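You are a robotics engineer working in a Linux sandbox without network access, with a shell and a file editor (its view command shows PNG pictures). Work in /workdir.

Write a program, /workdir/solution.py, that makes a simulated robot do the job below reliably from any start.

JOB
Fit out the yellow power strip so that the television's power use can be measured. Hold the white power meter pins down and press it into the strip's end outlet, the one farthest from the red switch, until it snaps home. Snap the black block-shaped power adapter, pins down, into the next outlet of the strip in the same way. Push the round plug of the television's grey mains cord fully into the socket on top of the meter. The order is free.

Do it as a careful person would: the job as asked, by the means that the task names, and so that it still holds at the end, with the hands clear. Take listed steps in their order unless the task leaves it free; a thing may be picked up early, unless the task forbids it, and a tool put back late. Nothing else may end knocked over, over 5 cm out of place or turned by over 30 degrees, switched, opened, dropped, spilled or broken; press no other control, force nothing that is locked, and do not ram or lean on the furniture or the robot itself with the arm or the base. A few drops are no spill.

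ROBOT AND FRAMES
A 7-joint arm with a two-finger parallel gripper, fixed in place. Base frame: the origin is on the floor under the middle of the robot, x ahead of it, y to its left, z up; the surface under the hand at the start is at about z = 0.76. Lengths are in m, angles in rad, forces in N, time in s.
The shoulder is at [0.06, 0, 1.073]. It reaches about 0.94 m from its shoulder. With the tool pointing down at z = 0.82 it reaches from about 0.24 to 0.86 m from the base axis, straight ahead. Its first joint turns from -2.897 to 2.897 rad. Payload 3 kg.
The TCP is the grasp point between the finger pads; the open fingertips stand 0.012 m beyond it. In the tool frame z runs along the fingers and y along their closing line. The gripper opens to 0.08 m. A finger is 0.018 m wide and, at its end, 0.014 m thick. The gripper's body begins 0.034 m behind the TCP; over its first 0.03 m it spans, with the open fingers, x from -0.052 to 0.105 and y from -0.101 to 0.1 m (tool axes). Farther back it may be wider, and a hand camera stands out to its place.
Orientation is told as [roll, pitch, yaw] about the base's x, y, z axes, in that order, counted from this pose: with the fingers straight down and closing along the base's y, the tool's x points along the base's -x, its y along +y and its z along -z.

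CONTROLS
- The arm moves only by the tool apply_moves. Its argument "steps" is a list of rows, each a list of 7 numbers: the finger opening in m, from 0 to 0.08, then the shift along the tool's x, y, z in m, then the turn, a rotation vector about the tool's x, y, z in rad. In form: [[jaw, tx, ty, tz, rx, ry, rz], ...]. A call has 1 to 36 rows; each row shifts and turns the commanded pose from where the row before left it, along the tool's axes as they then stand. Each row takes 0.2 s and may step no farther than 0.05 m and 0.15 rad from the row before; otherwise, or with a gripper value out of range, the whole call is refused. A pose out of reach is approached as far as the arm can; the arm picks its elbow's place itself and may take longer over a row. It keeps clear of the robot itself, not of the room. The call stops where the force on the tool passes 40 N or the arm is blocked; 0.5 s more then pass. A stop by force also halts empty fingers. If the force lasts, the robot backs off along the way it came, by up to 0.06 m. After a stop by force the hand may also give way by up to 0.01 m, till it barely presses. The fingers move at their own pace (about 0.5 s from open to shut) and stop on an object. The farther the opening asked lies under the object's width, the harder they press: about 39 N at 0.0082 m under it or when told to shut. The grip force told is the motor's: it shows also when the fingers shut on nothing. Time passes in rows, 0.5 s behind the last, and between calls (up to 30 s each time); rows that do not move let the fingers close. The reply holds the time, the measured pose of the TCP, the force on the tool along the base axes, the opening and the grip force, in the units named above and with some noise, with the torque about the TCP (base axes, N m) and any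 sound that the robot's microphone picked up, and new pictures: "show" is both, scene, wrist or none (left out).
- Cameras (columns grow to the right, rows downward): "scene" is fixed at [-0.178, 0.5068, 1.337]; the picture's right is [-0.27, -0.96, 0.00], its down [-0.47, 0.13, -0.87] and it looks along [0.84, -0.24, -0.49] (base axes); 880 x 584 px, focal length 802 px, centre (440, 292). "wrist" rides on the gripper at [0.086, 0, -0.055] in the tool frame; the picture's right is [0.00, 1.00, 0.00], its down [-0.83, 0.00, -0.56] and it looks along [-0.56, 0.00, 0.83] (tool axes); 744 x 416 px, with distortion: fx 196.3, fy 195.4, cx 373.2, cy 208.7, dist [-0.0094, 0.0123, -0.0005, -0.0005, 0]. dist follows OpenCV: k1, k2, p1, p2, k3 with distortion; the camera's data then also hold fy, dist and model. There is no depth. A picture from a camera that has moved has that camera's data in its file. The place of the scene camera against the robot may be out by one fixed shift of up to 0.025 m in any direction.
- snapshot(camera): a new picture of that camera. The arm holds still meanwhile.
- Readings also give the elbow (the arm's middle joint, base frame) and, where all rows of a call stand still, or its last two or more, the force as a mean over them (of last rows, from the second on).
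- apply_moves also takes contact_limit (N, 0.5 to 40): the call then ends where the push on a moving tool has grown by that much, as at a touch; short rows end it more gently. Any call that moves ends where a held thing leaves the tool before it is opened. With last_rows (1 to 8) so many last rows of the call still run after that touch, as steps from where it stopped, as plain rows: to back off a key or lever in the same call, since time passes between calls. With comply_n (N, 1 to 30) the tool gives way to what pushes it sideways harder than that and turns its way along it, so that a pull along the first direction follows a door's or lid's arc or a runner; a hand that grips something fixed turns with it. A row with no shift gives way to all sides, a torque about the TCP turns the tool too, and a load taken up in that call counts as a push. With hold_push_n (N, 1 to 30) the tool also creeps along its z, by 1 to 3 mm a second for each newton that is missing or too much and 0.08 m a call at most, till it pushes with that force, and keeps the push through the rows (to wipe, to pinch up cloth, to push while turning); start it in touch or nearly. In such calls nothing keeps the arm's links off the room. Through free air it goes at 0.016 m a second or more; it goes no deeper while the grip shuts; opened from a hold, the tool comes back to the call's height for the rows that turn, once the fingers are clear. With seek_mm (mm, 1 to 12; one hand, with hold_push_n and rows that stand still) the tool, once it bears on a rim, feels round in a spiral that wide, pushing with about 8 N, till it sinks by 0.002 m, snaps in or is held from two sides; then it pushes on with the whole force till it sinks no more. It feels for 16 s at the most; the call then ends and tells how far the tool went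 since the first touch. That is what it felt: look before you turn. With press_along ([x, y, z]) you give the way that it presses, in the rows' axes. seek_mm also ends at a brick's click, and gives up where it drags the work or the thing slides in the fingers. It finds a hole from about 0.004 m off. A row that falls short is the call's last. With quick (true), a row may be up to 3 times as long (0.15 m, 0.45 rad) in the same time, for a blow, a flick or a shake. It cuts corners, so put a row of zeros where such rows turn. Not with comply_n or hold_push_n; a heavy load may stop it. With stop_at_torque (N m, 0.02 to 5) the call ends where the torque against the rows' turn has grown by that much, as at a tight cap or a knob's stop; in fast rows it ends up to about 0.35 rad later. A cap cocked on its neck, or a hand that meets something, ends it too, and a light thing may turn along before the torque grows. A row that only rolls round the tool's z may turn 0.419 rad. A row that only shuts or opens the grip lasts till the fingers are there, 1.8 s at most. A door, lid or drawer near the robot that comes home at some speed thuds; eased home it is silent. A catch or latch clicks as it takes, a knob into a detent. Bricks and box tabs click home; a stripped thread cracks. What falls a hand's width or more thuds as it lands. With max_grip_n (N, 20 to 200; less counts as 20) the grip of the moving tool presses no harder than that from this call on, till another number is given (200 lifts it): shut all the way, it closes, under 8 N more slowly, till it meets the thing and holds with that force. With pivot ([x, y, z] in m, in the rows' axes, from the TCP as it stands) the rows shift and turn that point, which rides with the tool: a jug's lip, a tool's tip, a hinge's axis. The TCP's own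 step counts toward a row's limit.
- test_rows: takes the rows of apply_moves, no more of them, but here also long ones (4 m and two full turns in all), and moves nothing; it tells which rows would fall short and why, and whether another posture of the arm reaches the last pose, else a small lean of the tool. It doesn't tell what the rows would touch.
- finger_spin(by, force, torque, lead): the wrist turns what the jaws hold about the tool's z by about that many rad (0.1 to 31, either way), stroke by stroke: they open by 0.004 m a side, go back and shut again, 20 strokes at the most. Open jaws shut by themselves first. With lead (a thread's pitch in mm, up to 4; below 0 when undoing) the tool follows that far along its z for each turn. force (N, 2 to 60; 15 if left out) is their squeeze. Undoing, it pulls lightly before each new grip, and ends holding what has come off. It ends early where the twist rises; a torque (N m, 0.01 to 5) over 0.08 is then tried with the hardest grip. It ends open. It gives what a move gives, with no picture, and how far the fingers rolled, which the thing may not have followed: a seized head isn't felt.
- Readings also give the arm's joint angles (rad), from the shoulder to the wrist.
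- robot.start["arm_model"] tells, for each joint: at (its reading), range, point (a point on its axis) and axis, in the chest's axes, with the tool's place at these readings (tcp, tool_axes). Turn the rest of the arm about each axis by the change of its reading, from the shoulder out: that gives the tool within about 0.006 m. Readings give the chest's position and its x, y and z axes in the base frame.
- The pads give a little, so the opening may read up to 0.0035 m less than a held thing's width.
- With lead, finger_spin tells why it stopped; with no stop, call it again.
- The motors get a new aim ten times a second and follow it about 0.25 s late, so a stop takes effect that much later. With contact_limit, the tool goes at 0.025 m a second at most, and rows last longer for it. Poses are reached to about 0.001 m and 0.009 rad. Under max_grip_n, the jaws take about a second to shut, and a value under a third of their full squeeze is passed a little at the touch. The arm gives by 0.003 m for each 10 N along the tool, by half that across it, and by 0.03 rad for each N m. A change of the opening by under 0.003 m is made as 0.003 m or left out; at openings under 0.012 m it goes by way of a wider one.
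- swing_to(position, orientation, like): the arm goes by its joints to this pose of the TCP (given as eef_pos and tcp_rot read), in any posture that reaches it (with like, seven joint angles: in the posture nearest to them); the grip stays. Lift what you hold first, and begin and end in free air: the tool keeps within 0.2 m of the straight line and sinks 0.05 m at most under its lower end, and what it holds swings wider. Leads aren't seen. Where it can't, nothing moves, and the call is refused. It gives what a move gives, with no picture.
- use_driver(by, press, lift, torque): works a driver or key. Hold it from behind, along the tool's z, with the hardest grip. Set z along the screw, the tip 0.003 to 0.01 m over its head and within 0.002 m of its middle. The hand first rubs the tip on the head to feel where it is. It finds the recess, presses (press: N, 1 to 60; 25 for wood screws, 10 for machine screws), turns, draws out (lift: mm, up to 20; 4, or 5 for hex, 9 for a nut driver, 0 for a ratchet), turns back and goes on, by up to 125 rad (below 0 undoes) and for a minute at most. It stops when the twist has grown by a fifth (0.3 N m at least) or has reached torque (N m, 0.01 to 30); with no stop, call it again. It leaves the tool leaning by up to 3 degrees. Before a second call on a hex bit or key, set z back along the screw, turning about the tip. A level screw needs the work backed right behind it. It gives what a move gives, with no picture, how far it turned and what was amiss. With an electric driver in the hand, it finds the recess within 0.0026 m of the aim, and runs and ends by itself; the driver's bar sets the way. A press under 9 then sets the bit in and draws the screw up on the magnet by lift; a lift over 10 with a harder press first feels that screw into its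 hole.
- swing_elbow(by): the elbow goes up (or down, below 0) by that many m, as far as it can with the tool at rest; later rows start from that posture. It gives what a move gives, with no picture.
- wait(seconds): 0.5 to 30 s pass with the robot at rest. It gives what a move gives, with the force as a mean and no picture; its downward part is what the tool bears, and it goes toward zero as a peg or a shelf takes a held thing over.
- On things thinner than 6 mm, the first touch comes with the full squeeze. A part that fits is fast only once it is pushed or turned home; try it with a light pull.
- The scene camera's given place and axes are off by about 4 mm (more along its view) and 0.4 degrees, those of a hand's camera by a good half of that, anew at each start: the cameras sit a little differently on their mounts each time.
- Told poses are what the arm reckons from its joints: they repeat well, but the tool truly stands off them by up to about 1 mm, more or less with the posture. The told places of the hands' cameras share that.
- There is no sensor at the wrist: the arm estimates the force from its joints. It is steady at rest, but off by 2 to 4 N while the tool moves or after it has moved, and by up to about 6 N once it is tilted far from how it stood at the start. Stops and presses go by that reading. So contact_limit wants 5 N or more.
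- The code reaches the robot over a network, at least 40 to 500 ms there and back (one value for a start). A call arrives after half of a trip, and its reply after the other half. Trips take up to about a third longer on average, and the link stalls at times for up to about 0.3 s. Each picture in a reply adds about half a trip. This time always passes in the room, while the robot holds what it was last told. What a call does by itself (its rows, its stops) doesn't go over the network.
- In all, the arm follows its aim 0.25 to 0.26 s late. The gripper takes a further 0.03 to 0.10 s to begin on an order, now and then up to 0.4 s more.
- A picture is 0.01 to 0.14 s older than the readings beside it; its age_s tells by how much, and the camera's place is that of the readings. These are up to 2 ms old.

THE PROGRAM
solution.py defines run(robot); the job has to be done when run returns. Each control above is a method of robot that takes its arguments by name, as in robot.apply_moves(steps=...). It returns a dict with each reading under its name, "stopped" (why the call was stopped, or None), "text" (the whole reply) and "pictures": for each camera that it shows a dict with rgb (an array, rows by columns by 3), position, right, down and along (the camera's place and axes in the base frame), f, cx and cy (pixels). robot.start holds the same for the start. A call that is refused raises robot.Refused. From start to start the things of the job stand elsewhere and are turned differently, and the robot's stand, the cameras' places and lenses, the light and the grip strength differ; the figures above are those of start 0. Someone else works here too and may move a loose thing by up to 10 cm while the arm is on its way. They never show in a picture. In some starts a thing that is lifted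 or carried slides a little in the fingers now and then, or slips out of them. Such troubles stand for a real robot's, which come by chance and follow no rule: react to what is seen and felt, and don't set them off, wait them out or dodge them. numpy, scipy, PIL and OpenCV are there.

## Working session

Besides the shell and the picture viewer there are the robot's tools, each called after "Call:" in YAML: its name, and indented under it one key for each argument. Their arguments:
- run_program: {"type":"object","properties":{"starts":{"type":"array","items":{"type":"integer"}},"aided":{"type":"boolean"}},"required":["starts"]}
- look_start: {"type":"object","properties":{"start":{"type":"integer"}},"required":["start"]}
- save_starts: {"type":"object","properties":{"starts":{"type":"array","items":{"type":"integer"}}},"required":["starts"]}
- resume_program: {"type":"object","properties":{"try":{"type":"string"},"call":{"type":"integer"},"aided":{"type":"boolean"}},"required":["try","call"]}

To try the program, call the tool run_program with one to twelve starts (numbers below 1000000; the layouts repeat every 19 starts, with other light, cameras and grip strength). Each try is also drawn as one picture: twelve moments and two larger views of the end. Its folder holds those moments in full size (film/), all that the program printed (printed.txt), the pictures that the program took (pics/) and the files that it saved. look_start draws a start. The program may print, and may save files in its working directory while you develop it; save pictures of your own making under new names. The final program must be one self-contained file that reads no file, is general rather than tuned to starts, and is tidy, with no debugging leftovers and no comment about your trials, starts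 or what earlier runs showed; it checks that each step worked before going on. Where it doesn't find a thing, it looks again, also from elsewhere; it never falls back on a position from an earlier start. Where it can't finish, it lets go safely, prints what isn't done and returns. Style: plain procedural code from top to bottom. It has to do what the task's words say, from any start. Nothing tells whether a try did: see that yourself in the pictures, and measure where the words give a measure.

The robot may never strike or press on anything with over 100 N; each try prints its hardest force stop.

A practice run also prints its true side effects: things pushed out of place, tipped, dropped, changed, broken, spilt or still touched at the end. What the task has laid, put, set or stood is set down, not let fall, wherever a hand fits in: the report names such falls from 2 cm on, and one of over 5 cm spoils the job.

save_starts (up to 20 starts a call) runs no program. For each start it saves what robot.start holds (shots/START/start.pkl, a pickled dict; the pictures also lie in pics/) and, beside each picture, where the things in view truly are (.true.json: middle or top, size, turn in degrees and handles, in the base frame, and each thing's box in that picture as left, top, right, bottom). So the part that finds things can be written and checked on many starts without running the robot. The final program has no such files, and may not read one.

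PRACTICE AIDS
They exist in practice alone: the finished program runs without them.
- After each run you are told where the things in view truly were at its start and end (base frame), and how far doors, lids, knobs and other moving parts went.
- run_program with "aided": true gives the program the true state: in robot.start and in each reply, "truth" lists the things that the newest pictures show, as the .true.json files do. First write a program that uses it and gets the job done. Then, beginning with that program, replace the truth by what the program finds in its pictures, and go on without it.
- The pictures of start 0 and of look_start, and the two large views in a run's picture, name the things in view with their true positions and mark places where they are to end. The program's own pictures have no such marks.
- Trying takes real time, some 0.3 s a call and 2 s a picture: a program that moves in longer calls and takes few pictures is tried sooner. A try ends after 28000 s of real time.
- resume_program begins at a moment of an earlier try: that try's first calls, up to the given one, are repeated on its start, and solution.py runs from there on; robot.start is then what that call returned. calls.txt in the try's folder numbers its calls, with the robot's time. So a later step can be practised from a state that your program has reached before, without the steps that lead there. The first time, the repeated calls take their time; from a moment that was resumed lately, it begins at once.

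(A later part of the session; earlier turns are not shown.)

```bash
cd /workdir; cat src/f_grasp.py
```

```text
# ---------------------------------------------------------------- grasping

def bounds(thing):
    points = np.vstack(thing.parts)
    return points.min(axis=0), points.max(axis=0)


def inside(points, thing, margin):
    """Which points, given in a thing's frame, lie within a margin of the box round it."""
    low, high = bounds(thing)
    return np.all((points > low - margin) & (points < high + margin), axis=-1)


def finger_points(opening):
    """Points that fill the fingers, in the tool's frame."""
    finger = np.array([(x, opening / 2 + y + max(0, -0.4 * z), z) for x in (-0.01, 0, 0.01)
                       for y in (0, 0.007, 0.014) for z in np.linspace(-0.03, 0.012, 7)])
    return np.vstack([finger, finger * [1, -1, 1]])


def collides(points, thing):
    """Whether one of the points lies in the strip or what is plugged in, leaving out the given thing."""
    return any(inside(place(inv(state.places[other.name]), points), other, 0.003).any()
               for other in (STRIP, *state.home) if other is not thing)


def cells(points):
    """The columns and rows of the height map under these points."""
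    counts = np.round((points[:, :2] - state.ground[0, 0, :2]) / GRAIN)
    return np.clip(counts, 0, len(state.ground) - 1).astype(np.int32)


def survey(thing):
    """Map how high things stand round a thing and its socket: as high as no view shows free air.

    The thing itself is left out unless it is None.
    """
    state.ground = grid(shift(*state.places[(thing or PLUG).name][:2, 3], state.table), 0.5, GRAIN)
    seen, known = np.zeros((2, *state.ground.shape[:2]), np.float32)
    for height in np.arange(GRAIN, CEILING + GRAIN / 2, GRAIN):
        room = np.max([sample(view.room, project(view, state.ground + [0, 0, height])) for view in state.views], axis=0)
        seen[room < CEILING - height + GRAIN / 2] = height
    seen = np.minimum(seen, rank_filter(seen, -2, size=3))
    for other in filter(None, (STRIP, *state.home, thing)):
        shape = place(state.places[other.name], np.vstack(other.parts + other.feet))
        under = cv2.fillConvexPoly(np.zeros(seen.shape, np.uint8), cv2.convexHull(cells(shape)), 1)
        top = np.float32(shape[:, 2].max() - state.table)
        if other is not STRIP:
            cord = (other is PLUG) & (seen > top)
            seen[(cv2.dilate(under, np.ones((3, 3))) > 0) & ~cord] = 0
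        if other is not thing:
            known = np.maximum(known, under * top)
    state.skyline = np.maximum(seen, known)


def depths(points, skyline):
    """How far each point lies under the top of what stands on the table there."""
    return state.table + skyline[tuple(cells(points).T[::-1])] - points[:, 2]


def crowding(points, thing):
    """How many of the points may meet something as they come down; infinite if they surely do."""
    if points[:, 2].min() < state.table + (0.0015 if thing is PLUG else 0.004) or collides(points, thing):
        return np.inf
    return np.count_nonzero(depths(points, state.skyline) > 0)


def over(tool, distance):
    """The tool pose from which the fingers slide down along a thing's sides to this one."""
    up = np.array([0, 0, 1]) - tool[2, 1] * tool[:3, 1]
    return frame(distance * up / norm(up)) @ tool


def hand_crowding(tool, opening, thing):
    """The crowding of the open hand as it is lowered to this pose."""
    return crowding(place(tool, np.vstack([BODY, finger_points(opening)])), thing)


def can_reach(tool, rise=0.07):
    return posture(tool) is not None and posture(over(tool, rise)) is not None


def grip(tool, width, cost=0):
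    """A way to hold a thing: the tool's pose in the thing's frame, the width between the pads, and a cost."""
    return SimpleNamespace(tool=tool, width=width, opening=min(width + 0.024, OPEN), cost=cost)


def neck_grips(pose):
    """Grips on the plug's neck: along it, or with the fingertips across it if it lies too flat for that."""
    grips = [grip(tool_at(NECK, yaw, lean), NECK_WIDTH, 5 * abs(lean))
             for yaw in range(0, 360, 10) for lean in (0, -10, 10, -20, 20, -30, 30, -45, 45)]
    for yaw, lean, cost in ((180, 22, 500), (180, 12, 550), (0, -40, 600)) if tilt_of(pose) > 70 else ():
        tool = tool_at(place(pose, NECK), heading(pose[:3, 2]) + yaw, lean)
        too_low = state.table + 0.002 - place(tool, finger_points(NECK_WIDTH))[:, 2].min()
        grips.append(grip(inv(pose) @ tool @ shift(z=min(too_low / tool[2, 2], 0)), NECK_WIDTH, cost))
    return grips


def pressing_grips(thing, pose):
    """The grips in which a thing can be pressed into a socket; the deeper ones hold it more safely."""
    if thing is PLUG:
        return neck_grips(pose)
    if thing is ADAPTER:
        middle, sides = (0, -0.002), ((90, 0.048, 0), (-90, 0.048, 30), (0, 0.064, 60), (180, 0.064, 60))
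    else:
        middle, sides = (-0.004, 0), ((180, 0.06, 0), (0, 0.06, 100))
    return [grip(tool_at((*middle, height), yaw, lean), width, cost + extra) for yaw, width, cost in sides
            for height, lean, extra in ((0.019, 0, 0), (0.028, 0, 40), (0.028, -18, 80), (0.028, 18, 80))]


def turning_grips(thing):
    """Grips from all round a thing that keep off the meter's keys."""
    if thing is PLUG:
        return [grip(tool_at((0, 0, 0.005), yaw, lean), 0.036)
                for yaw in range(0, 360, 15) for lean in range(-110, 115, 10)]
    low, high = bounds(thing)
    if thing is ADAPTER:
        sides = ((0, None, 0.048), (1, None, 0.064))
    else:
        sides = ((1, None, 0.06), (2, low[0] + 0.009, 0.039), (2, -0.015, 0.044))
    grips = []
    for (axis, x, width), (depth, cost), angle, sign in product(sides, ((0.014, 0), (0.006, 80)), range(32), (1, -1)):
        back, across = np.roll(turn("x", 11.25 * angle)[:3, 1], axis), sign * np.eye(3)[axis]
        inner = (high - low) / 2 - depth
        point = (low + high) / 2 + np.clip(0.08 * back, -inner, inner)
        tool = frame((x or point[0], *point[1:]), np.transpose([np.cross(back, across), across, -back]))
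        fingers = place(tool, finger_points(width))
        on_keys = thing is METER and np.all((fingers > METER_KEYS[0]) & (fingers < METER_KEYS[1]), axis=1).any()
        if not on_keys and not inside(place(tool, BODY), thing, 0.003).any():
            grips.append(grip(tool, width, cost))
    return grips


def grip_cost(thing, pose, way):
    """How awkward it is to hold the thing in this way where it has this pose."""
    tool = pose @ way.tool
    lean = tilt_of(tool @ DOWN)
    crowd = hand_crowding(tool, way.opening, thing) if lean < 60 else np.inf
    tried = sum(norm(tool[:3, 3] - other[:3, 3]) < 0.015 and abs(tool[:3, 1] @ other[:3, 1]) > 0.96
                for other in state.blocked)
    if crowd > 70 or tried > 1:
        return np.inf
    if thing is PLUG:
        crowd += min(crowding(place(tool, LINE_OF_SIGHT), thing), 20)
    return way.cost + 5 * crowd + lean ** 2 / 40 + 200 * abs(tool[2, 1]) + 500 * tried


def suits_socket(thing, socket, way):
    """Whether the hand can bring the thing to its socket when it holds it in this way."""
    tool = socket @ way.tool
    stations = [shift(0.004, 0.004) @ tool] + [frame(stand_off(tool)) @ tool] * (thing is PLUG)
    return np.isfinite(hand_crowding(tool, way.opening, thing)) and all(can_reach(at, 0.035) for at in stations)


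def stand_off(tool):
    """The shift that brings the camera to where it sees past the plug in the fingers."""
    return -0.024 * level(tool[:3, 0])


def usable_grips(thing, pose, grips):
    """Those of the grips, with their costs, that the hand can take where the thing lies; the best first."""
    costs = [grip_cost(thing, pose, way) for way in grips]
    for index in np.argsort(costs):
        if np.isfinite(costs[index]) and can_reach(pose @ grips[index].tool, 0.2):
            yield grips[index], costs[index]


def wrist_turn(start, goal):
    """How far the wrist has to turn between two tool poses."""
    first, last = (wrap(lean_and_yaw(tool)[1] - heading(tool[:3, 3]) - 45) for tool in (start, goal))
    return abs(last - first)


def stands_at(thing, pose, view):
    """Whether a view shows the thing at this pose."""
    def doubts(other):
        return step_between(pose, other)[2:] / [0.001, 0.03, 0.03, 0.05]

    if state.load is not None:
        held = cover(view, [place(view.tool @ state.load.held, part) for part in state.load.thing.parts])
        view = SimpleNamespace(**vars(view))
        view.clear = view.clear & (1 - cv2.dilate(held, np.ones((7, 7))))
    seen, share = fit([view], thing, pose, (8, 6, 4, 3, 2), doubts)
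    print("unmoved", round(share, 2), np.round(step_between(pose, seen) * 1000))
    moved = norm(place(seen, thing.anchor) - place(pose, thing.anchor))
    return share > (0.2 if thing is PLUG else 0.4) and moved < 0.006


def check_unmoved(thing, pose, view):
    if not stands_at(thing, pose, view):
        raise Trouble(f"the {thing.name} is no longer where it was")


def take(thing, pose, way):
    """Grasp a thing where it lies."""
    tool = pose @ way.tool
    print("take", thing.name, "yaw", np.round(lean_and_yaw(tool)[1]), "lean", round(tilt_of(tool @ DOWN)), "theta", round(tilt_of(way.tool @ DOWN)), "crowd", hand_crowding(tool, way.opening, thing))
    state.jaw = way.opening
    travel(over(tool, 0.07))
    check_unmoved(thing, pose, look())
    state.blocked.append(tool)
    if not move(tool, within=0.0012, contact_limit=10) and gap(hand(), tool)[0] > 0.002:
        raise Trouble(f"the hand met something on its way to the {thing.name}")
    check_unmoved(thing, pose, look())
    miss = step_between(hand(), tool)
    set_jaw(SHUT)
    state.load = SimpleNamespace(thing=thing, held=shift(miss[0], 0, miss[2]) @ inv(way.tool), way=way, taken=pose,
                                 yaw=lean_and_yaw(tool)[1], roll=state.reply["joint angles"][6])
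    check_held()
    state.blocked.clear()


def check_held():
    load = state.load
    if abs(state.reply["opening"] - load.way.width) > 0.0035:
        note(load.thing, hand() @ load.held)
        raise Trouble(f"the {load.thing.name} is not between the fingers")


def carry(pose, **options):
    """Move the hand so that the thing in it goes straight to this pose."""
    arrived = move(pose @ inv(state.load.held), stride=0.01, twist=0.07, contact_limit=12, **options)
    check_held()
    if not arrived:
        raise Trouble(f"the {state.load.thing.name} could not be carried on")


def route(pose):
    """Tool poses that take the held thing to a pose, round or a finger's width over whatever is in the way, so that
    it cannot fall far; and for each, whether the thing would brush the strip if it slid down in the fingers."""
    load, patch = state.load, np.ones((3, 3))
    without_cords = cv2.morphologyEx(state.skyline, cv2.MORPH_OPEN, patch)
    skyline = cv2.dilate(state.skyline if load.thing is METER else without_cords, patch)
    cord = [CORD_ARCH] * (load.thing is PLUG)
    shape = place(load.held, np.vstack([lattice(*bounds(load.thing)), *load.thing.feet, *cord]))
    whole = np.vstack([shape, finger_points(load.way.width), BODY])
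    straight, options = way_between(hand(), pose @ inv(load.held), 0.012, 0.07), []
    for end in place(straight[0], whole), place(straight[-1], whole):
        underside = np.ones_like(skyline)
        np.minimum.at(underside, tuple(cells(end).T[::-1]), np.maximum(end[:, 2] - state.table, 0))
        skyline = np.minimum(skyline, cv2.erode(underside, patch))
    aside = np.cross([0, 0, 1], (straight[-1] - straight[0])[:3, 3])
    arch = np.sin(np.linspace(0, np.pi, len(straight)))
    for bow in (0, 0.15, -0.15, 0.3, -0.3):
        way = [frame(bow * part * aside) @ step for part, step in zip(arch, straight)]
        rises = maximum_filter1d([depths(place(step, whole), skyline).max() + 0.01 for step in way], 3)
        options.append((rises.mean() + 0.03 * abs(bow), [shift(z=rise) @ step for rise, step in zip(rises, way)]))
    stops = min(options, key=lambda option: option[0])[1]
    return stops, [collides(place(shift(z=-0.025) @ stop, shape), load.thing) for stop in stops]


def transport(pose):
    """Carry the held thing to a pose in legs, and look after each how it is held; give those views."""
    load, first, views, stalls = state.load, state.load.held, [], 0
    while len(views) < 25 and stalls < 3:
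        stops, risky = route(pose)
        leg = [hand(), *stops[:1 + np.count_nonzero(np.cumsum(np.where(risky[1:], 5, 1)) <= 10)]]
        print("transport", [int(1000 * lowest(state.load.thing, stop @ state.load.held)) for stop in leg])
        steps = []
        for start, goal in zip(leg, leg[1:]):
            count = int(gap(start, goal)[0] / 0.015) + 1
            steps += [step_between(start, goal) / count] * count
        smooth = send(steps, contact_limit=12)
        check_held()
        views.append(look())
        measure_held(views[-1])
        if gap(load.held, first)[1] > 15 and posture(pose @ inv(load.held)) is None:
            raise Trouble(f"the {load.thing.name} has swung in the fingers")
        if smooth and leg[-1] is stops[-1]:
            carry(pose)
            return views
        stalls += not smooth or gap(hand(), leg[-1])[1] > 4
    raise Trouble(f"the {load.thing.name} met something on its way")


def measure_held(view):
    """Find how the thing sits in the fingers, where it may have slid or swung; tell whether it could be made out."""
    load, before = state.load, state.load.held
    across, roll = inv(before)[:3, 1], 0.05 if load.thing is PLUG else 0.01

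    def fitted(start, play, reaches):
        def doubts(pose):
            held = inv(view.tool) @ pose
            return [*(place(before, inv(held)[:3, 3]) / play), *((held[:3, :3] @ across)[[0, 2]] / roll)]

        return fit([view], load.thing, view.tool @ start, reaches, doubts)

    if load.thing is PLUG:
        tight, loose = (0.0003, 0.0004, 0.0003), (0.0003, 0.0004, 0.1)
    else:
        tight, loose = (0.001, 0.0004, 0.001), (0.01, 0.0004, 0.1)
    pose, share = fitted(before, tight, (12, 8, 6, 4, 3, 2, 2))
    if share < 0.85:
        starts = [turn("y", angle) @ shift(z=slide) @ before
                  for slide in np.arange(0, 0.035, 0.008) for angle in (-40, -24, -10, 0, 10, 24, 40)]
        slid = max((fitted(start, loose, (10, 8, 6, 5, 4, 3, 2, 2)) for start in starts), key=lambda entry: entry[1])
        if slid[1] > max(share + (0.1 if load.thing is PLUG else 0.3), 0.6):
            pose, share = slid
    print("held", round(share, 2), np.round(step_between(inv(before), inv(pose) @ view.tool) * [1e3, 1e3, 1e3, 57.3, 57.3, 57.3], 1))
    if share > 0.35:
        load.held = inv(view.tool) @ pose
    return share > 0.35


def rise_freely():
    """Lift the hand bit by bit; tell whether it got clear without a cord tugging at it."""
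    for _ in range(5):
        move(over(hand(), 0.022), within=0.01)
        rest(2)
        print("rise", state.reply["force"])
        if state.reply["force"][2] < -4:
            return False
    return True


def let_go():
    """Open the fingers and lift the hand clear; if the plug's cord has wound round it, turn it back first."""
    load, pose = state.load, hand() @ state.load.held
    set_jaw(load.way.opening)
    note(load.thing, pose)
    state.load, low = None, over(hand(), 0.025)
    if load.thing is not PLUG:
        move(over(hand(), 0.07), stride=0.02, within=0.01)
    elif not rise_freely():
        move(low, within=0.01)
        move(tool_at(place(pose, NECK) + [0, 0, 0.035], load.yaw), within=0.01, contact_limit=10)
        rise_freely()


def downward():
    """The direction of the held thing's pins, in the tool's axes."""
    return -state.load.held[:3, 2]


def bear(force):
    """Bring the push along the held thing's pins to about this force."""
    for _ in range(4):
        rest(1)
        excess = -np.dot(state.reply["force"], hand()[:3, :3] @ downward()) - force
        if abs(excess) < 6 or (force == 0 and excess < 0):
            return
        send([np.r_[-downward() * excess * 0.0003, 0, 0, 0]])


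def free_spot(near, room):
    """A place on the bare table, in easy reach and close to the given point, with room round it."""
    space = cv2.distanceTransform(np.uint8(cv2.medianBlur(state.skyline, 3) < 0.012), cv2.DIST_L2, 5) * GRAIN
    cost = (norm(state.ground[..., :2] - near[:2], axis=2) + 6 * np.maximum(room - space, 0)
            + 3 * np.maximum(abs(norm(state.ground[..., :2], axis=2) - 0.6) - 0.1, 0))
    return state.ground.reshape(-1, 3)[cost.argmin()]


def set_down(pose, push=5):
    """Lower the held thing until it bears on what is under this pose."""
    transport(shift(z=0.01) @ pose)
    move(shift(z=-0.012) @ pose @ inv(state.load.held), stride=0.002, contact_limit=push)


def sweep(thing, pose, tips):
    """Lead the shut fingertips through these points to push a thing; tell whether there is room to do so."""
    for yaw in (0, 180):
        stroke = [tool_at(tip + [0, 0, 0.012], heading(tips[-1] - tips[0]) + yaw) for tip in tips]
        if all(can_reach(tool) and hand_crowding(tool, SHUT, thing) < 70 for tool in stroke):
            state.jaw = SHUT
            travel(over(stroke[0], 0.07))
            check_unmoved(thing, pose, look())
            if not move(stroke[0], within=0.0015, contact_limit=8):
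                raise Trouble(f"the fingers met something on their way to the {thing.name}")
            send([step_between(a, b) for a, b in zip(stroke, stroke[1:])], contact_limit=12)
            move(over(hand(), 0.07), within=0.01)
            return True
    return False


def tip_up(pose):
    """Roll the meter, which lies on its side or leans to it, back onto its pins; tell whether there is room."""
    side, ahead, hull = np.sign(pose[2, 1]), -level(pose[:3, 2]), np.vstack(METER.parts + METER.feet)
    rolled, arc = pose, []
    for _ in range(int(np.degrees(np.arctan2(abs(pose[2, 1]), pose[2, 2])) / 6)):
        arc.append(place(rolled, (-0.012, 0.023 * side, 0.043)) - 0.009 * ahead)
        pivot = hull[place(rolled @ turn("x", -6 * side), hull)[:, 2].argmin()]
        rolled = rolled @ frame(pivot) @ turn("x", -6 * side) @ frame(-pivot)
    landing = place(frame(0.015 * ahead) @ rolled, lattice(*bounds(METER)))
    print("tip up", round(tilt_of(pose)), collides(landing, METER))
    return not collides(landing, METER) and sweep(METER, pose, [arc[0] - 0.015 * ahead, *arc])


def shove(thing, pose):
    """Push a thing toward a spot that has more room round it; tell whether the fingers can get behind it."""
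    middle = place(pose, (-0.01 if thing is METER else 0, 0, thing.anchor[2]))
    body, spot = place(pose, lattice(*bounds(thing), 0.005)), free_spot(middle, 0.1)
    for veer in (0, 45, -45, 90, -90):
        ahead = turn("z", heading(spot - middle) + veer)[:3, 0]
        lane = body[abs(np.cross(body - middle, ahead)[:, 2]) < 0.016]
        under_top = max(lane[:, 2].max() - 0.012, state.table + PLATE_HEIGHT + 0.004)
        height = middle[2] - 0.004 if thing is PLUG else under_top
        behind = ((lane[lane[:, 2] > height - 0.005] - middle) @ ahead).min(initial=0) - 0.016
        tips = [np.r_[(middle + (behind + along) * ahead)[:2], height] for along in np.arange(0, 0.05, 0.008)]
        print("shove", veer, round(heading(ahead)))
        if not collides(middle[None] + 0.035 * ahead, thing) and sweep(thing, pose, tips):
            return True
    return False


def stage_cost(thing, pose, goal, steps_left, socket):
    """How far from ready a thing would be if it were set down in the goal pose."""
    if thing is PLUG:
        return 500 * steps_left + 2 * gap(pose, goal)[1]
    if steps_left < 0.5:
        crowd = hand_crowding(goal @ pressing_grips(thing, goal)[0].tool, OPEN, thing)
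        facing = crowd / 10 - goal[:3, 0] @ socket[:3, 0]
    else:
        righted = place(frame(-0.05 * level(goal[:3, 2])) @ goal, lattice(*bounds(thing)))
        facing = goal[:3, 2] @ level(goal[:3, 3]) + 6 * collides(righted, thing)
    pull = (thing is ADAPTER) * norm(place(goal, CORD_STUB[0]) - place(socket, CORD_STUB[0]))
    return 500 * steps_left + 50 * facing + 2500 * pull


def turn_over(thing, pose, socket):
    """Set a thing that lies awkwardly down again where there is room, a step nearer to standing on its pins.

    The adapter stays close to its socket, because its cord would drag other things along.
    """
    middle = place(pose, thing.anchor)
    spot = free_spot((middle + socket[:3, 3]) / 2, 0.06) if thing is ADAPTER else free_spot(middle, 0.12)
    if thing is PLUG:
        pose = frame(pose[:3, 3]) @ turn("z", heading(pose[:3, 2])) @ turn("y", tilt_of(pose))
    goals = [(steps_left, resting(thing, spot, turn("z", heading(pose[:3, 0]) + yaw) @ turn(axis, angle)))
             for steps_left, axis, angles in thing.stages for angle in angles for yaw in range(0, 360, 30)]
    goals = [(stage_cost(thing, pose, goal, steps_left, socket), goal) for steps_left, goal in goals]
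    options = []
    for (way, cost), (worth, goal) in product(islice(usable_grips(thing, pose, turning_grips(thing)), 50), goals):
        effort = grip_cost(thing, goal, way) + wrist_turn(pose @ way.tool, goal @ way.tool) / 3
        options.append((cost + worth + effort, way, goal))
    for cost, way, goal in sorted(options, key=lambda option: option[0]):
        if np.isfinite(cost) and can_reach(goal @ way.tool):
            print("turn over", round(cost), round(tilt_of(pose)), "->", round(tilt_of(goal)), np.round(spot, 3), "lean", round(tilt_of(goal @ way.tool @ DOWN)))
            take(thing, pose, way)
            set_down(goal)
            let_go()
            return
    if not shove(thing, pose):
        raise Trouble(f"there is no way to take hold of the {thing.name}")
```

```bash
cd /workdir; cat src/f_plug.py src/g_insert.py src/h_main.py
```

```text
# ---------------------------------------------------------------- the plug's twist

def side_viewpoints(pose):
    """Tool poses on different sides of the plug, as low as there is room, from which its pins show; the best first."""
    survey(None)
    skyline, whole = cv2.dilate(state.skyline, np.ones((5, 5))), np.vstack([BODY, finger_points(OPEN)])
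    pins, view, options = place(pose, (0, 0, -PIN_LENGTH / 2)), state.views[-1], []
    distances, leans, asides = (0.09, 0.12, 0.16, 0.2), (25, 45), (-60, -40, 0, 40, 60)
    for side, distance, lean, aside in product(range(0, 360, 15), distances, leans, asides):
        tool = tool_at((0, 0, 0), side + 180 + aside, lean)
        tool = frame(pins + place(turn("z", side), (distance, 0, 0.35 * distance)) - place(tool, CAMERA)) @ tool
        tool = shift(z=max(depths(place(tool, whole), skyline).max() + 0.012, 0)) @ tool
        camera, seen = place(tool, CAMERA), place(view.tool @ inv(tool), lattice(pins - 0.02, pins + 0.02, 0.05))
        if sample(view.clear, project(view, seen)[None]).all() and not collides(np.linspace(camera, pins), PLUG):
            eye, depth = place(inv(pose), camera), place(inv(view.told), seen)[:, 2].mean()
            options.append((min(1 - 0.8 * eye[2] / norm(eye[:2]), 1) * norm(eye[:2]) / norm(eye) / depth, side, tool))
    sides = []
    for shown, side, tool in sorted(options, key=lambda option: -option[0]):
        if shown > 1.5 and all(abs(wrap(side - other)) > 35 for other in sides) and can_reach(tool):
            sides.append(side)
            yield tool


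def look_low(tool):
    travel(over(tool, 0.07))
    if not move(tool, contact_limit=8):
        raise Trouble("the hand met something on its way down")
    view = look()
    move(over(tool, 0.07), within=0.01)
    return view


def find_twist(pose):
    """The plug's pose, turned about its axis to where its pins are."""
    views, twists, tools = list(state.views)[-6:], np.arange(-180, 180, 2), side_viewpoints(pose)
    views += map(look_low, islice(tools, 2))
    while True:
        pose, share = fit(views, PLUG, pose, (4, 3, 2, 2))
        evidence = gaussian_filter1d(sum(pin_evidence(view, PLUG, pose, twists) for view in views), 3, mode="wrap")
        best = twists[evidence.argmax()]
        lead = evidence.max() - evidence[abs(wrap(twists - best)) > 25].max()
        tool = next(tools, None)
        if lead > 1.5 or tool is None:
            break
        views.append(look_low(tool))
    print("twist", len(views) - 6, round(share, 2), round(evidence.max(), 2), round(lead, 2), "yaw", round(heading((pose @ turn("z", best))[:3, 0])))
    if share < 0.4 or lead < 0.2:
        raise Trouble("the plug's pins cannot be made out")
    note(PLUG, pose @ turn("z", best))
    return pose @ turn("z", best)


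def upright(tool):
    """The tool pose without its lean."""
    return tool_at(tool[:3, 3], lean_and_yaw(tool)[1])


def stand_cost(stand, socket):
    """How awkward it is to stand the held plug up in this pose, swing the hand upright and go on to the socket."""
    tool = stand @ inv(state.load.held)
    joints = [posture(tool), posture(over(tool, 0.03)), posture(upright(tool))]
    if any(angles is None for angles in joints):
        return np.inf
    effort = norm(joints[0] - state.reply["joint angles"]) + norm(joints[0] - joints[2])
    crowd = crowding(place(tool, np.vstack([BODY, WRIST])), PLUG)
    return 5 * crowd + 30 * effort + 10 * tilt_of(stand) + wrist_turn(tool, socket @ inv(state.load.held))


def ready_for(socket, most_lean):
    """Whether the hand can bring the plug to the socket as it holds it now, leaning no more than this."""
    way = grip(inv(state.load.held), NECK_WIDTH)
    return tilt_of(way.tool @ DOWN) < most_lean and suits_socket(PLUG, socket, way)


def swing_upright(socket):
    """Press the held plug onto the table, and swing the hand about its neck toward the vertical."""
    load, neck = state.load, place(state.load.held, NECK)
    pose = hand() @ load.held
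    stand = shift(*place(pose, (0, 0, -PIN_LENGTH))) @ turn("z", lean_and_yaw(pose @ DOWN)[1]) @ shift(z=PIN_LENGTH)
    for tool in way_between(hand(), upright(hand()), twist=0.25)[1:]:
        bear(25)
        over_pins = np.r_[place(stand, NECK)[:2], place(hand(), neck)[2]]
        move(frame(over_pins - place(tool, neck)) @ tool, twist=0.06, within=0.01)
        load.held = frame(neck - place(inv(hand()) @ stand, NECK)) @ inv(hand()) @ stand
        print("stood", state.reply["force"], round(tilt_of(hand() @ DOWN)), _truth("television plug")["tilt"])
        if ready_for(socket, 25):
            break
    carry(shift(z=0.02) @ stand)
    measure_held(look())


def straighten(socket):
    """If the hand leans too much for the socket, stand the plug on its pins and swing the hand upright over it."""
    spot = free_spot(place(state.load.taken, PLUG.anchor), 0.06)
    for _ in range(4):
        if ready_for(socket, 55):
            return
        facing = turn("z", heading(state.load.held[2, :3]))
        stand = min((resting(PLUG, spot, turn("z", yaw) @ facing @ turn("y", tilt) @ inv(facing))
                     for yaw in range(0, 360, 15) for tilt in (0, 7, 14)), key=lambda stand: stand_cost(stand, socket))
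        print("stand", stand_cost(stand, socket), np.round(spot, 3), lean_and_yaw(stand @ inv(state.load.held)), tilt_of(stand))
        if np.isinf(stand_cost(stand, socket)):
            break
        set_down(stand)
        swing_upright(socket)
    raise Trouble("the plug cannot be straightened in the fingers")


# ---------------------------------------------------------------- plugging in

def height_over(socket):
    """How far the held thing's face stands over the socket's plate."""
    return (inv(socket) @ hand() @ state.load.held)[2, 3]


def lower(distance, limit):
    """Go along the pins until the push has grown by the limit."""
    count = int(distance / 0.002) + 1
    send([np.r_[downward() * distance / count, 0, 0, 0]] * count, contact_limit=limit)


def has_snapped():
    return state.task in state.snapped


def rock():
    """Push on the held thing and rock it on its face until it snaps, in case it is cocked in the slots."""
    held, last = state.load.held, np.eye(4)
    angles = (4, 7) if state.load.thing is PLUG else (2, 3)
    for angle, side in [(0, 0), *product(angles, range(0, 360, 60)), (0, 0)]:
        tipped = held @ turn("z", side) @ turn("y", angle) @ turn("z", -side) @ inv(held)
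        smooth = send([step_between(last, tipped) / 4] * 4, hold_push_n=25, press_along=downward().tolist())
        print("rock", angle, side, has_snapped(), state.reply["force"])
        check_held()
        if has_snapped() or not smooth:
            break
        last = tipped
    bear(0)


def press_home(socket):
    """Push on the held thing until it snaps or the push is as hard as it may be; tell whether its pins went in."""
    start = height_over(socket)
    for give in (0.016, 0.02):
        lower(max(height_over(socket), 0) + give, 32)
        rest(2)
        print("press", 32 if give < 0.02 else 35, "snap" * has_snapped(), round(height_over(socket) * 1000, 1), state.reply["force"])
        bear(0)
        if has_snapped():
            return True
        check_held()
        if height_over(socket) < -0.008:
            raise Trouble("the socket is no longer where it was")
    sunk = start - height_over(socket)
    measure_held(look())
    if np.isinf(depth_in(socket, hand() @ state.load.held)):
        return False
    rock()
    return has_snapped() or sunk > 0.002


def feel_in(socket):
    """Lower the held thing onto the socket and feel for the slots; tell whether the pins went in."""
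    carry(socket @ shift(z=PIN_LENGTH + 0.004), within=0.0006)
    lower(0.011, 6)
    entered = max(height_over(socket), PIN_LENGTH) - 0.004
    print("touch", round(height_over(socket) * 1000, 1))
    if height_over(socket) > entered:
        rest(3, hold_push_n=12, seek_mm=4, press_along=downward().tolist())
        print("seek", np.round(step_between(socket, hand() @ state.load.held) * [1e3, 1e3, 1e3, 57.3, 57.3, 57.3], 1), str(state.reply["stopped"])[17:60])
    check_held()
    return height_over(socket) < entered


def sight_socket(views, socket):
    """The socket's pose by the newest view that shows its slots, as long as the last view bears that out."""
    thing = state.load.thing
    base, outlets = (METER, SOCKETS[3:]) if thing is PLUG else (STRIP, SOCKETS[:3])
    for index, (view, reach) in enumerate(product(views[:-5:-1], (0.012, 0.045))):
        seen = measure_sockets([view], socket, [inv(thing.seat) @ outlet for outlet in outlets], reach)
        if seen is not None and (index == 0 or stands_at(base, seen @ inv(thing.seat), views[-1])):
            print("socket", index, np.round(step_between(socket, seen) * [1e3, 1e3, 1e3, 57.3, 57.3, 57.3], 1))
            return seen
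    check_unmoved(base, socket @ inv(thing.seat), views[-1])
    return socket


def approach(socket):
    """Carry the held thing to just over the socket, following that if it has been moved; give the socket's pose."""
    load = state.load
    for _ in range(3):
        aside = stand_off(socket @ inv(load.held)) * (load.thing is PLUG)
        expected, socket = socket, sight_socket(transport(frame(aside) @ socket @ shift(z=PIN_LENGTH + 0.012)), socket)
        note(STRIP, socket @ inv(load.thing.seat))
        if gap(expected, socket)[0] < 0.012:
            return socket
    raise Trouble("the socket does not stay in its place")


def twists_to_try():
    """Turns of the held thing against its reckoned pose; when the wrist rolls far, the cord turns the plug back."""
    if state.load.thing is not PLUG:
        return np.zeros(3)
    roll = state.reply["joint angles"][6] - state.load.roll
    twists = (0, 8, 16, 24, 32, -8, -16) if abs(roll) > 2.8 else (0, 7, -7, 14, -14, 21, -21)
    return np.copysign(1, roll) * np.array(twists)


def insert(socket):
    """Carry the held thing to the socket and press it in."""
    load, socket = state.load, approach(socket)
    for twist in np.diff(twists_to_try(), prepend=0):
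        if not measure_held(look()):
            raise Trouble(f"the {load.thing.name} cannot be made out in the fingers")
        load.held = load.held @ turn("z", twist)
        carry(socket @ shift(z=PIN_LENGTH + 0.01))
        if feel_in(socket) and press_home(socket):
            return
        bear(0)
        carry(shift(z=0.012) @ hand() @ load.held)
        socket = approach(socket)
    raise Trouble(f"the pins of the {load.thing.name} do not find the slots")


# ---------------------------------------------------------------- the job

def put_back():
    """After a mishap, set down whatever is still in the fingers and lift the hand clear."""
    load = state.load
    if load is not None and state.reply["opening"] > 0.004:
        try:
            bear(0)
            if gap(hand() @ load.held, load.taken)[0] > 0.008:
                as_taken = load.taken @ load.way.tool @ load.held
                as_taken = shift(z=lowest(load.thing, load.taken) - lowest(load.thing, as_taken)) @ as_taken
                set_down(load.taken if can_reach(load.taken @ inv(load.held)) else as_taken)
        except Trouble as trouble:
            print(f"While putting it back: {trouble}.")
        if state.reply["opening"] > 0.004:
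            move(shift(z=-0.12) @ hand(), stride=0.005, contact_limit=5)
            let_go()
    state.load = None
    if load is not None:
        set_jaw(load.way.opening)
    move(over(hand(), 0.07), stride=0.02, within=0.01)


def choose_grip(thing, pose, socket):
    """The best grip that suits both where the thing lies and its socket, or None."""
    options = []
    for way, cost in islice(usable_grips(thing, pose, pressing_grips(thing, pose)), 40):
        cost += wrist_turn(pose @ way.tool, socket @ way.tool) / 3
        if suits_socket(thing, socket, way):
            options.append((cost, way))
        elif thing is PLUG and suits_socket(thing, socket, grip(upright(way.tool), way.width)):
            options.append((cost + 300, way))
    return min(options, key=lambda option: option[0])[1] if options else None


def check_seated(thing):
    """Look whether a thing is home now, and whether those before it still are."""
    strip = state.places[STRIP.name]
    views = look_round(place(strip @ thing.seat, thing.anchor))
    for other in list(state.home):
        pose, share = fit(views, other, strip @ other.seat)
        print("still", other.name, round(share, 2), round(1000 * (pose - strip @ other.seat)[2, 3], 1))
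        if share > 0.7 and pose[2, 3] > (strip @ other.seat)[2, 3] + SEATED:
            state.home.remove(other)
    pose = seen_in_socket(views, thing, strip @ thing.seat)
    if has_snapped() and pose is not None and depth_in(strip @ thing.seat, pose) < SEATED:
        state.home.append(thing)


def advance(thing):
    """Take a thing from wherever it is a step on toward its socket."""
    state.views.clear()
    state.task = thing.name
    state.jaw, state.swivel, state.headroom = OPEN, 0.1, 0.25 if METER in state.home else 0.2
    socket = find(STRIP) @ thing.seat
    pose = find(thing)
    depth = depth_in(socket, pose)
    if has_snapped() and depth < SEATED:
        state.home.append(thing)
        return
    state.snapped.discard(thing.name)
    look_wide(place(pose, thing.anchor))
    survey(thing)
    if thing is PLUG and np.isfinite(depth):
        pose = socket @ shift(z=depth)
    elif thing is PLUG and any(usable_grips(PLUG, pose, neck_grips(pose))):
        pose = find_twist(pose)
        survey(PLUG)
    way = choose_grip(thing, pose, socket)
    if way is None and thing is PLUG:
        state.swivel = 1.3
        way = choose_grip(thing, pose, socket)
    tried, state.remedy = state.remedy, None
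    crowded = way and thing is not PLUG and np.isinf(depth) and hand_crowding(pose @ way.tool, way.opening, thing) > 8
    if way is None or crowded and tried is not turn_over:
        leans = thing is METER and abs(pose[2, 1]) > 0.4 and pose[2, 2] > (0.3 if tried is tip_up else -0.3)
        state.remedy = tip_up if leans and tip_up(pose) else turn_over
        if state.remedy is turn_over:
            turn_over(thing, pose, socket)
        return
    take(thing, pose, way)
    if np.isfinite(depth):
        press_home(socket)
    else:
        if thing is PLUG:
            straighten(socket)
        insert(socket)
    let_go()
    check_seated(thing)


def plug_in(thing):
    """Get one thing home, starting afresh after each mishap."""
    for _ in range(5):
        try:
            advance(thing)
        except (Trouble, state.robot.Refused) as trouble:
            print(f"Starting afresh: {trouble}.")
            put_back()
        if thing in state.home:
            note(STRIP, state.places[STRIP.name])
            return


def run(robot):
    begin(robot)
    for _ in range(3):
        for thing in THINGS:
            if thing not in state.home and (thing is not PLUG or METER in state.home):
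                plug_in(thing)
    with suppress(OutOfReach):
        move(drawn_in(raised(hand(), 0.3)), within=0.01)
    for thing in THINGS:
        print(f"The {thing.name} is {'' if thing in state.home else 'NOT '}plugged in.")
```

```bash
cd /workdir/dev; cat s.sh; cat mv.sh; cat wr.py; cat t46.py; cat t55.py; cat build.sh; cat final.sh; ./s.sh 045 152; python3 t46.py 045 152
```

```text
#!/bin/bash
# short summary of a run
/workdir/dev/q.sh $1 $2 | grep -v "inspect adapter\|take television\|inspect television plug 0.[789]\|in socket\|still adapter" | cut -c1-130
#!/bin/bash
# mv.sh RUN start from to : compact moves by call index
awk -v a=$3 -v b=$4 '/^[0-9]/{i=$1} i>=a && i<=b' /workdir/runs/$1_start$2/moves.txt | sed "s/  */ /g; s/q\[[^]]*\]//; s/<advance<plug_in//; s/<approach//; s/<insert//; s/{'contact_limit': \([0-9]*\)}/cl\1/; s/{'show': 'wrist'}//; s/{}//; s/| t[0-9]* //" | cut -c1-${W:-170}
# wr.py run start cols scale idx... : wrist pictures by log index
from lib import *
import cv2
L=logs(int(sys.argv[1]))[int(sys.argv[2])]; ims=[]
for i in sys.argv[5:]:
    i=int(i)
    while 'wrist' not in L[i][2].get('pictures',{}): i+=1
    im=cv2.resize(L[i][2]['pictures']['wrist']['rgb'][...,::-1],None,fx=float(sys.argv[4]),fy=float(sys.argv[4]),interpolation=cv2.INTER_AREA); cv2.putText(im,str(i),(3,14),0,.5,(0,0,255)); ims.append(im)
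mont(ims,int(sys.argv[3]),'/workdir/v/'+os.environ.get('O','a')+'.png')
# t46.py run start : moves of the strip by call
import pickle,sys,glob
for f in sorted(glob.glob('/workdir/runs/%03d_start%s/log.pkl'%(int(sys.argv[1]),sys.argv[2] if len(sys.argv)>2 else '*'))):
  L=pickle.load(open(f,'rb')); last=None; print(f.split('/')[-2])
  for i,(w,k,r) in enumerate(L):
    for x in r.get('truth') or []:
        if x['name']=='power board':
            v=(*x['centre'][:2],x['yaw'])
            if last is None or max(abs(v[0]-last[0]),abs(v[1]-last[1]))>.0025 or abs(v[2]-last[2])>1: print(' ',i,w[:60],v,r['force']); last=v
from t28 import *
H,(thing,pose,way)=snap(44,133,'take',210); globals().update(H); H['print']=lambda *a:None
tool=pose@way.tool; socket=state.places[STRIP.name]@PLUG.seat
state.reply=dict(state.reply,eef_pos=tool[:3,3],tcp_rot=Rotation.from_matrix((tool@DOWN)[:3,:3]).as_euler('xyz')); state.reply['joint angles']=posture(tool)
state.load=SimpleNamespace(thing=thing,held=inv(way.tool),way=way)
for arch in (CORD_ARCH[:1]*0,CORD_ARCH):
    H['CORD_ARCH']=arch
    stops,r=route(frame(stand_off(socket@way.tool))@socket@shift(z=.028))
    print([int(1000*lowest(thing,p@state.load.held)) for p in stops[::2]],sum(r),stops[len(stops)//2][:3,3])
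#!/bin/bash
cd /workdir; cat src/*.py $1 dev/logger.py > solution.py; python3 -c "exec(open('solution.py').read())"
#!/bin/bash
cd /workdir; cat src/*.py | grep -v '^ *print("[a-z]' > ${1:-solution.py}; python3 -c "exec(open('${1:-solution.py}').read())"
=== 045_start152
226 twist 2 0.75 12.45 3.93 yaw 158 dyaw 5
262 socket 1 [-0.3 27.1 0. 0. 0. 5.1]
272 seek failed dyaw -18 tilt 1/0
286 seek failed dyaw -19 tilt 1/0
045_start152
  5 travel<look<guesses_for<find<advance<plug_in (0.478, 0.579, -33.0) [-0.5, 1.1, -0.2]
  240 transport<approach<insert<advance<plug_in (0.487, 0.591, -28.0) [0.4, 1.5, -1.0]
```

```bash
cd /workdir; ls runs | tail -5; ls runs/045* | head; 
```

```text
045_start146
045_start150
045_start151
045_start152
045_start158
runs/045_start144:
calls.txt
film
film.png
log.pkl
moves.txt
pics
printed.txt
solution.py
```

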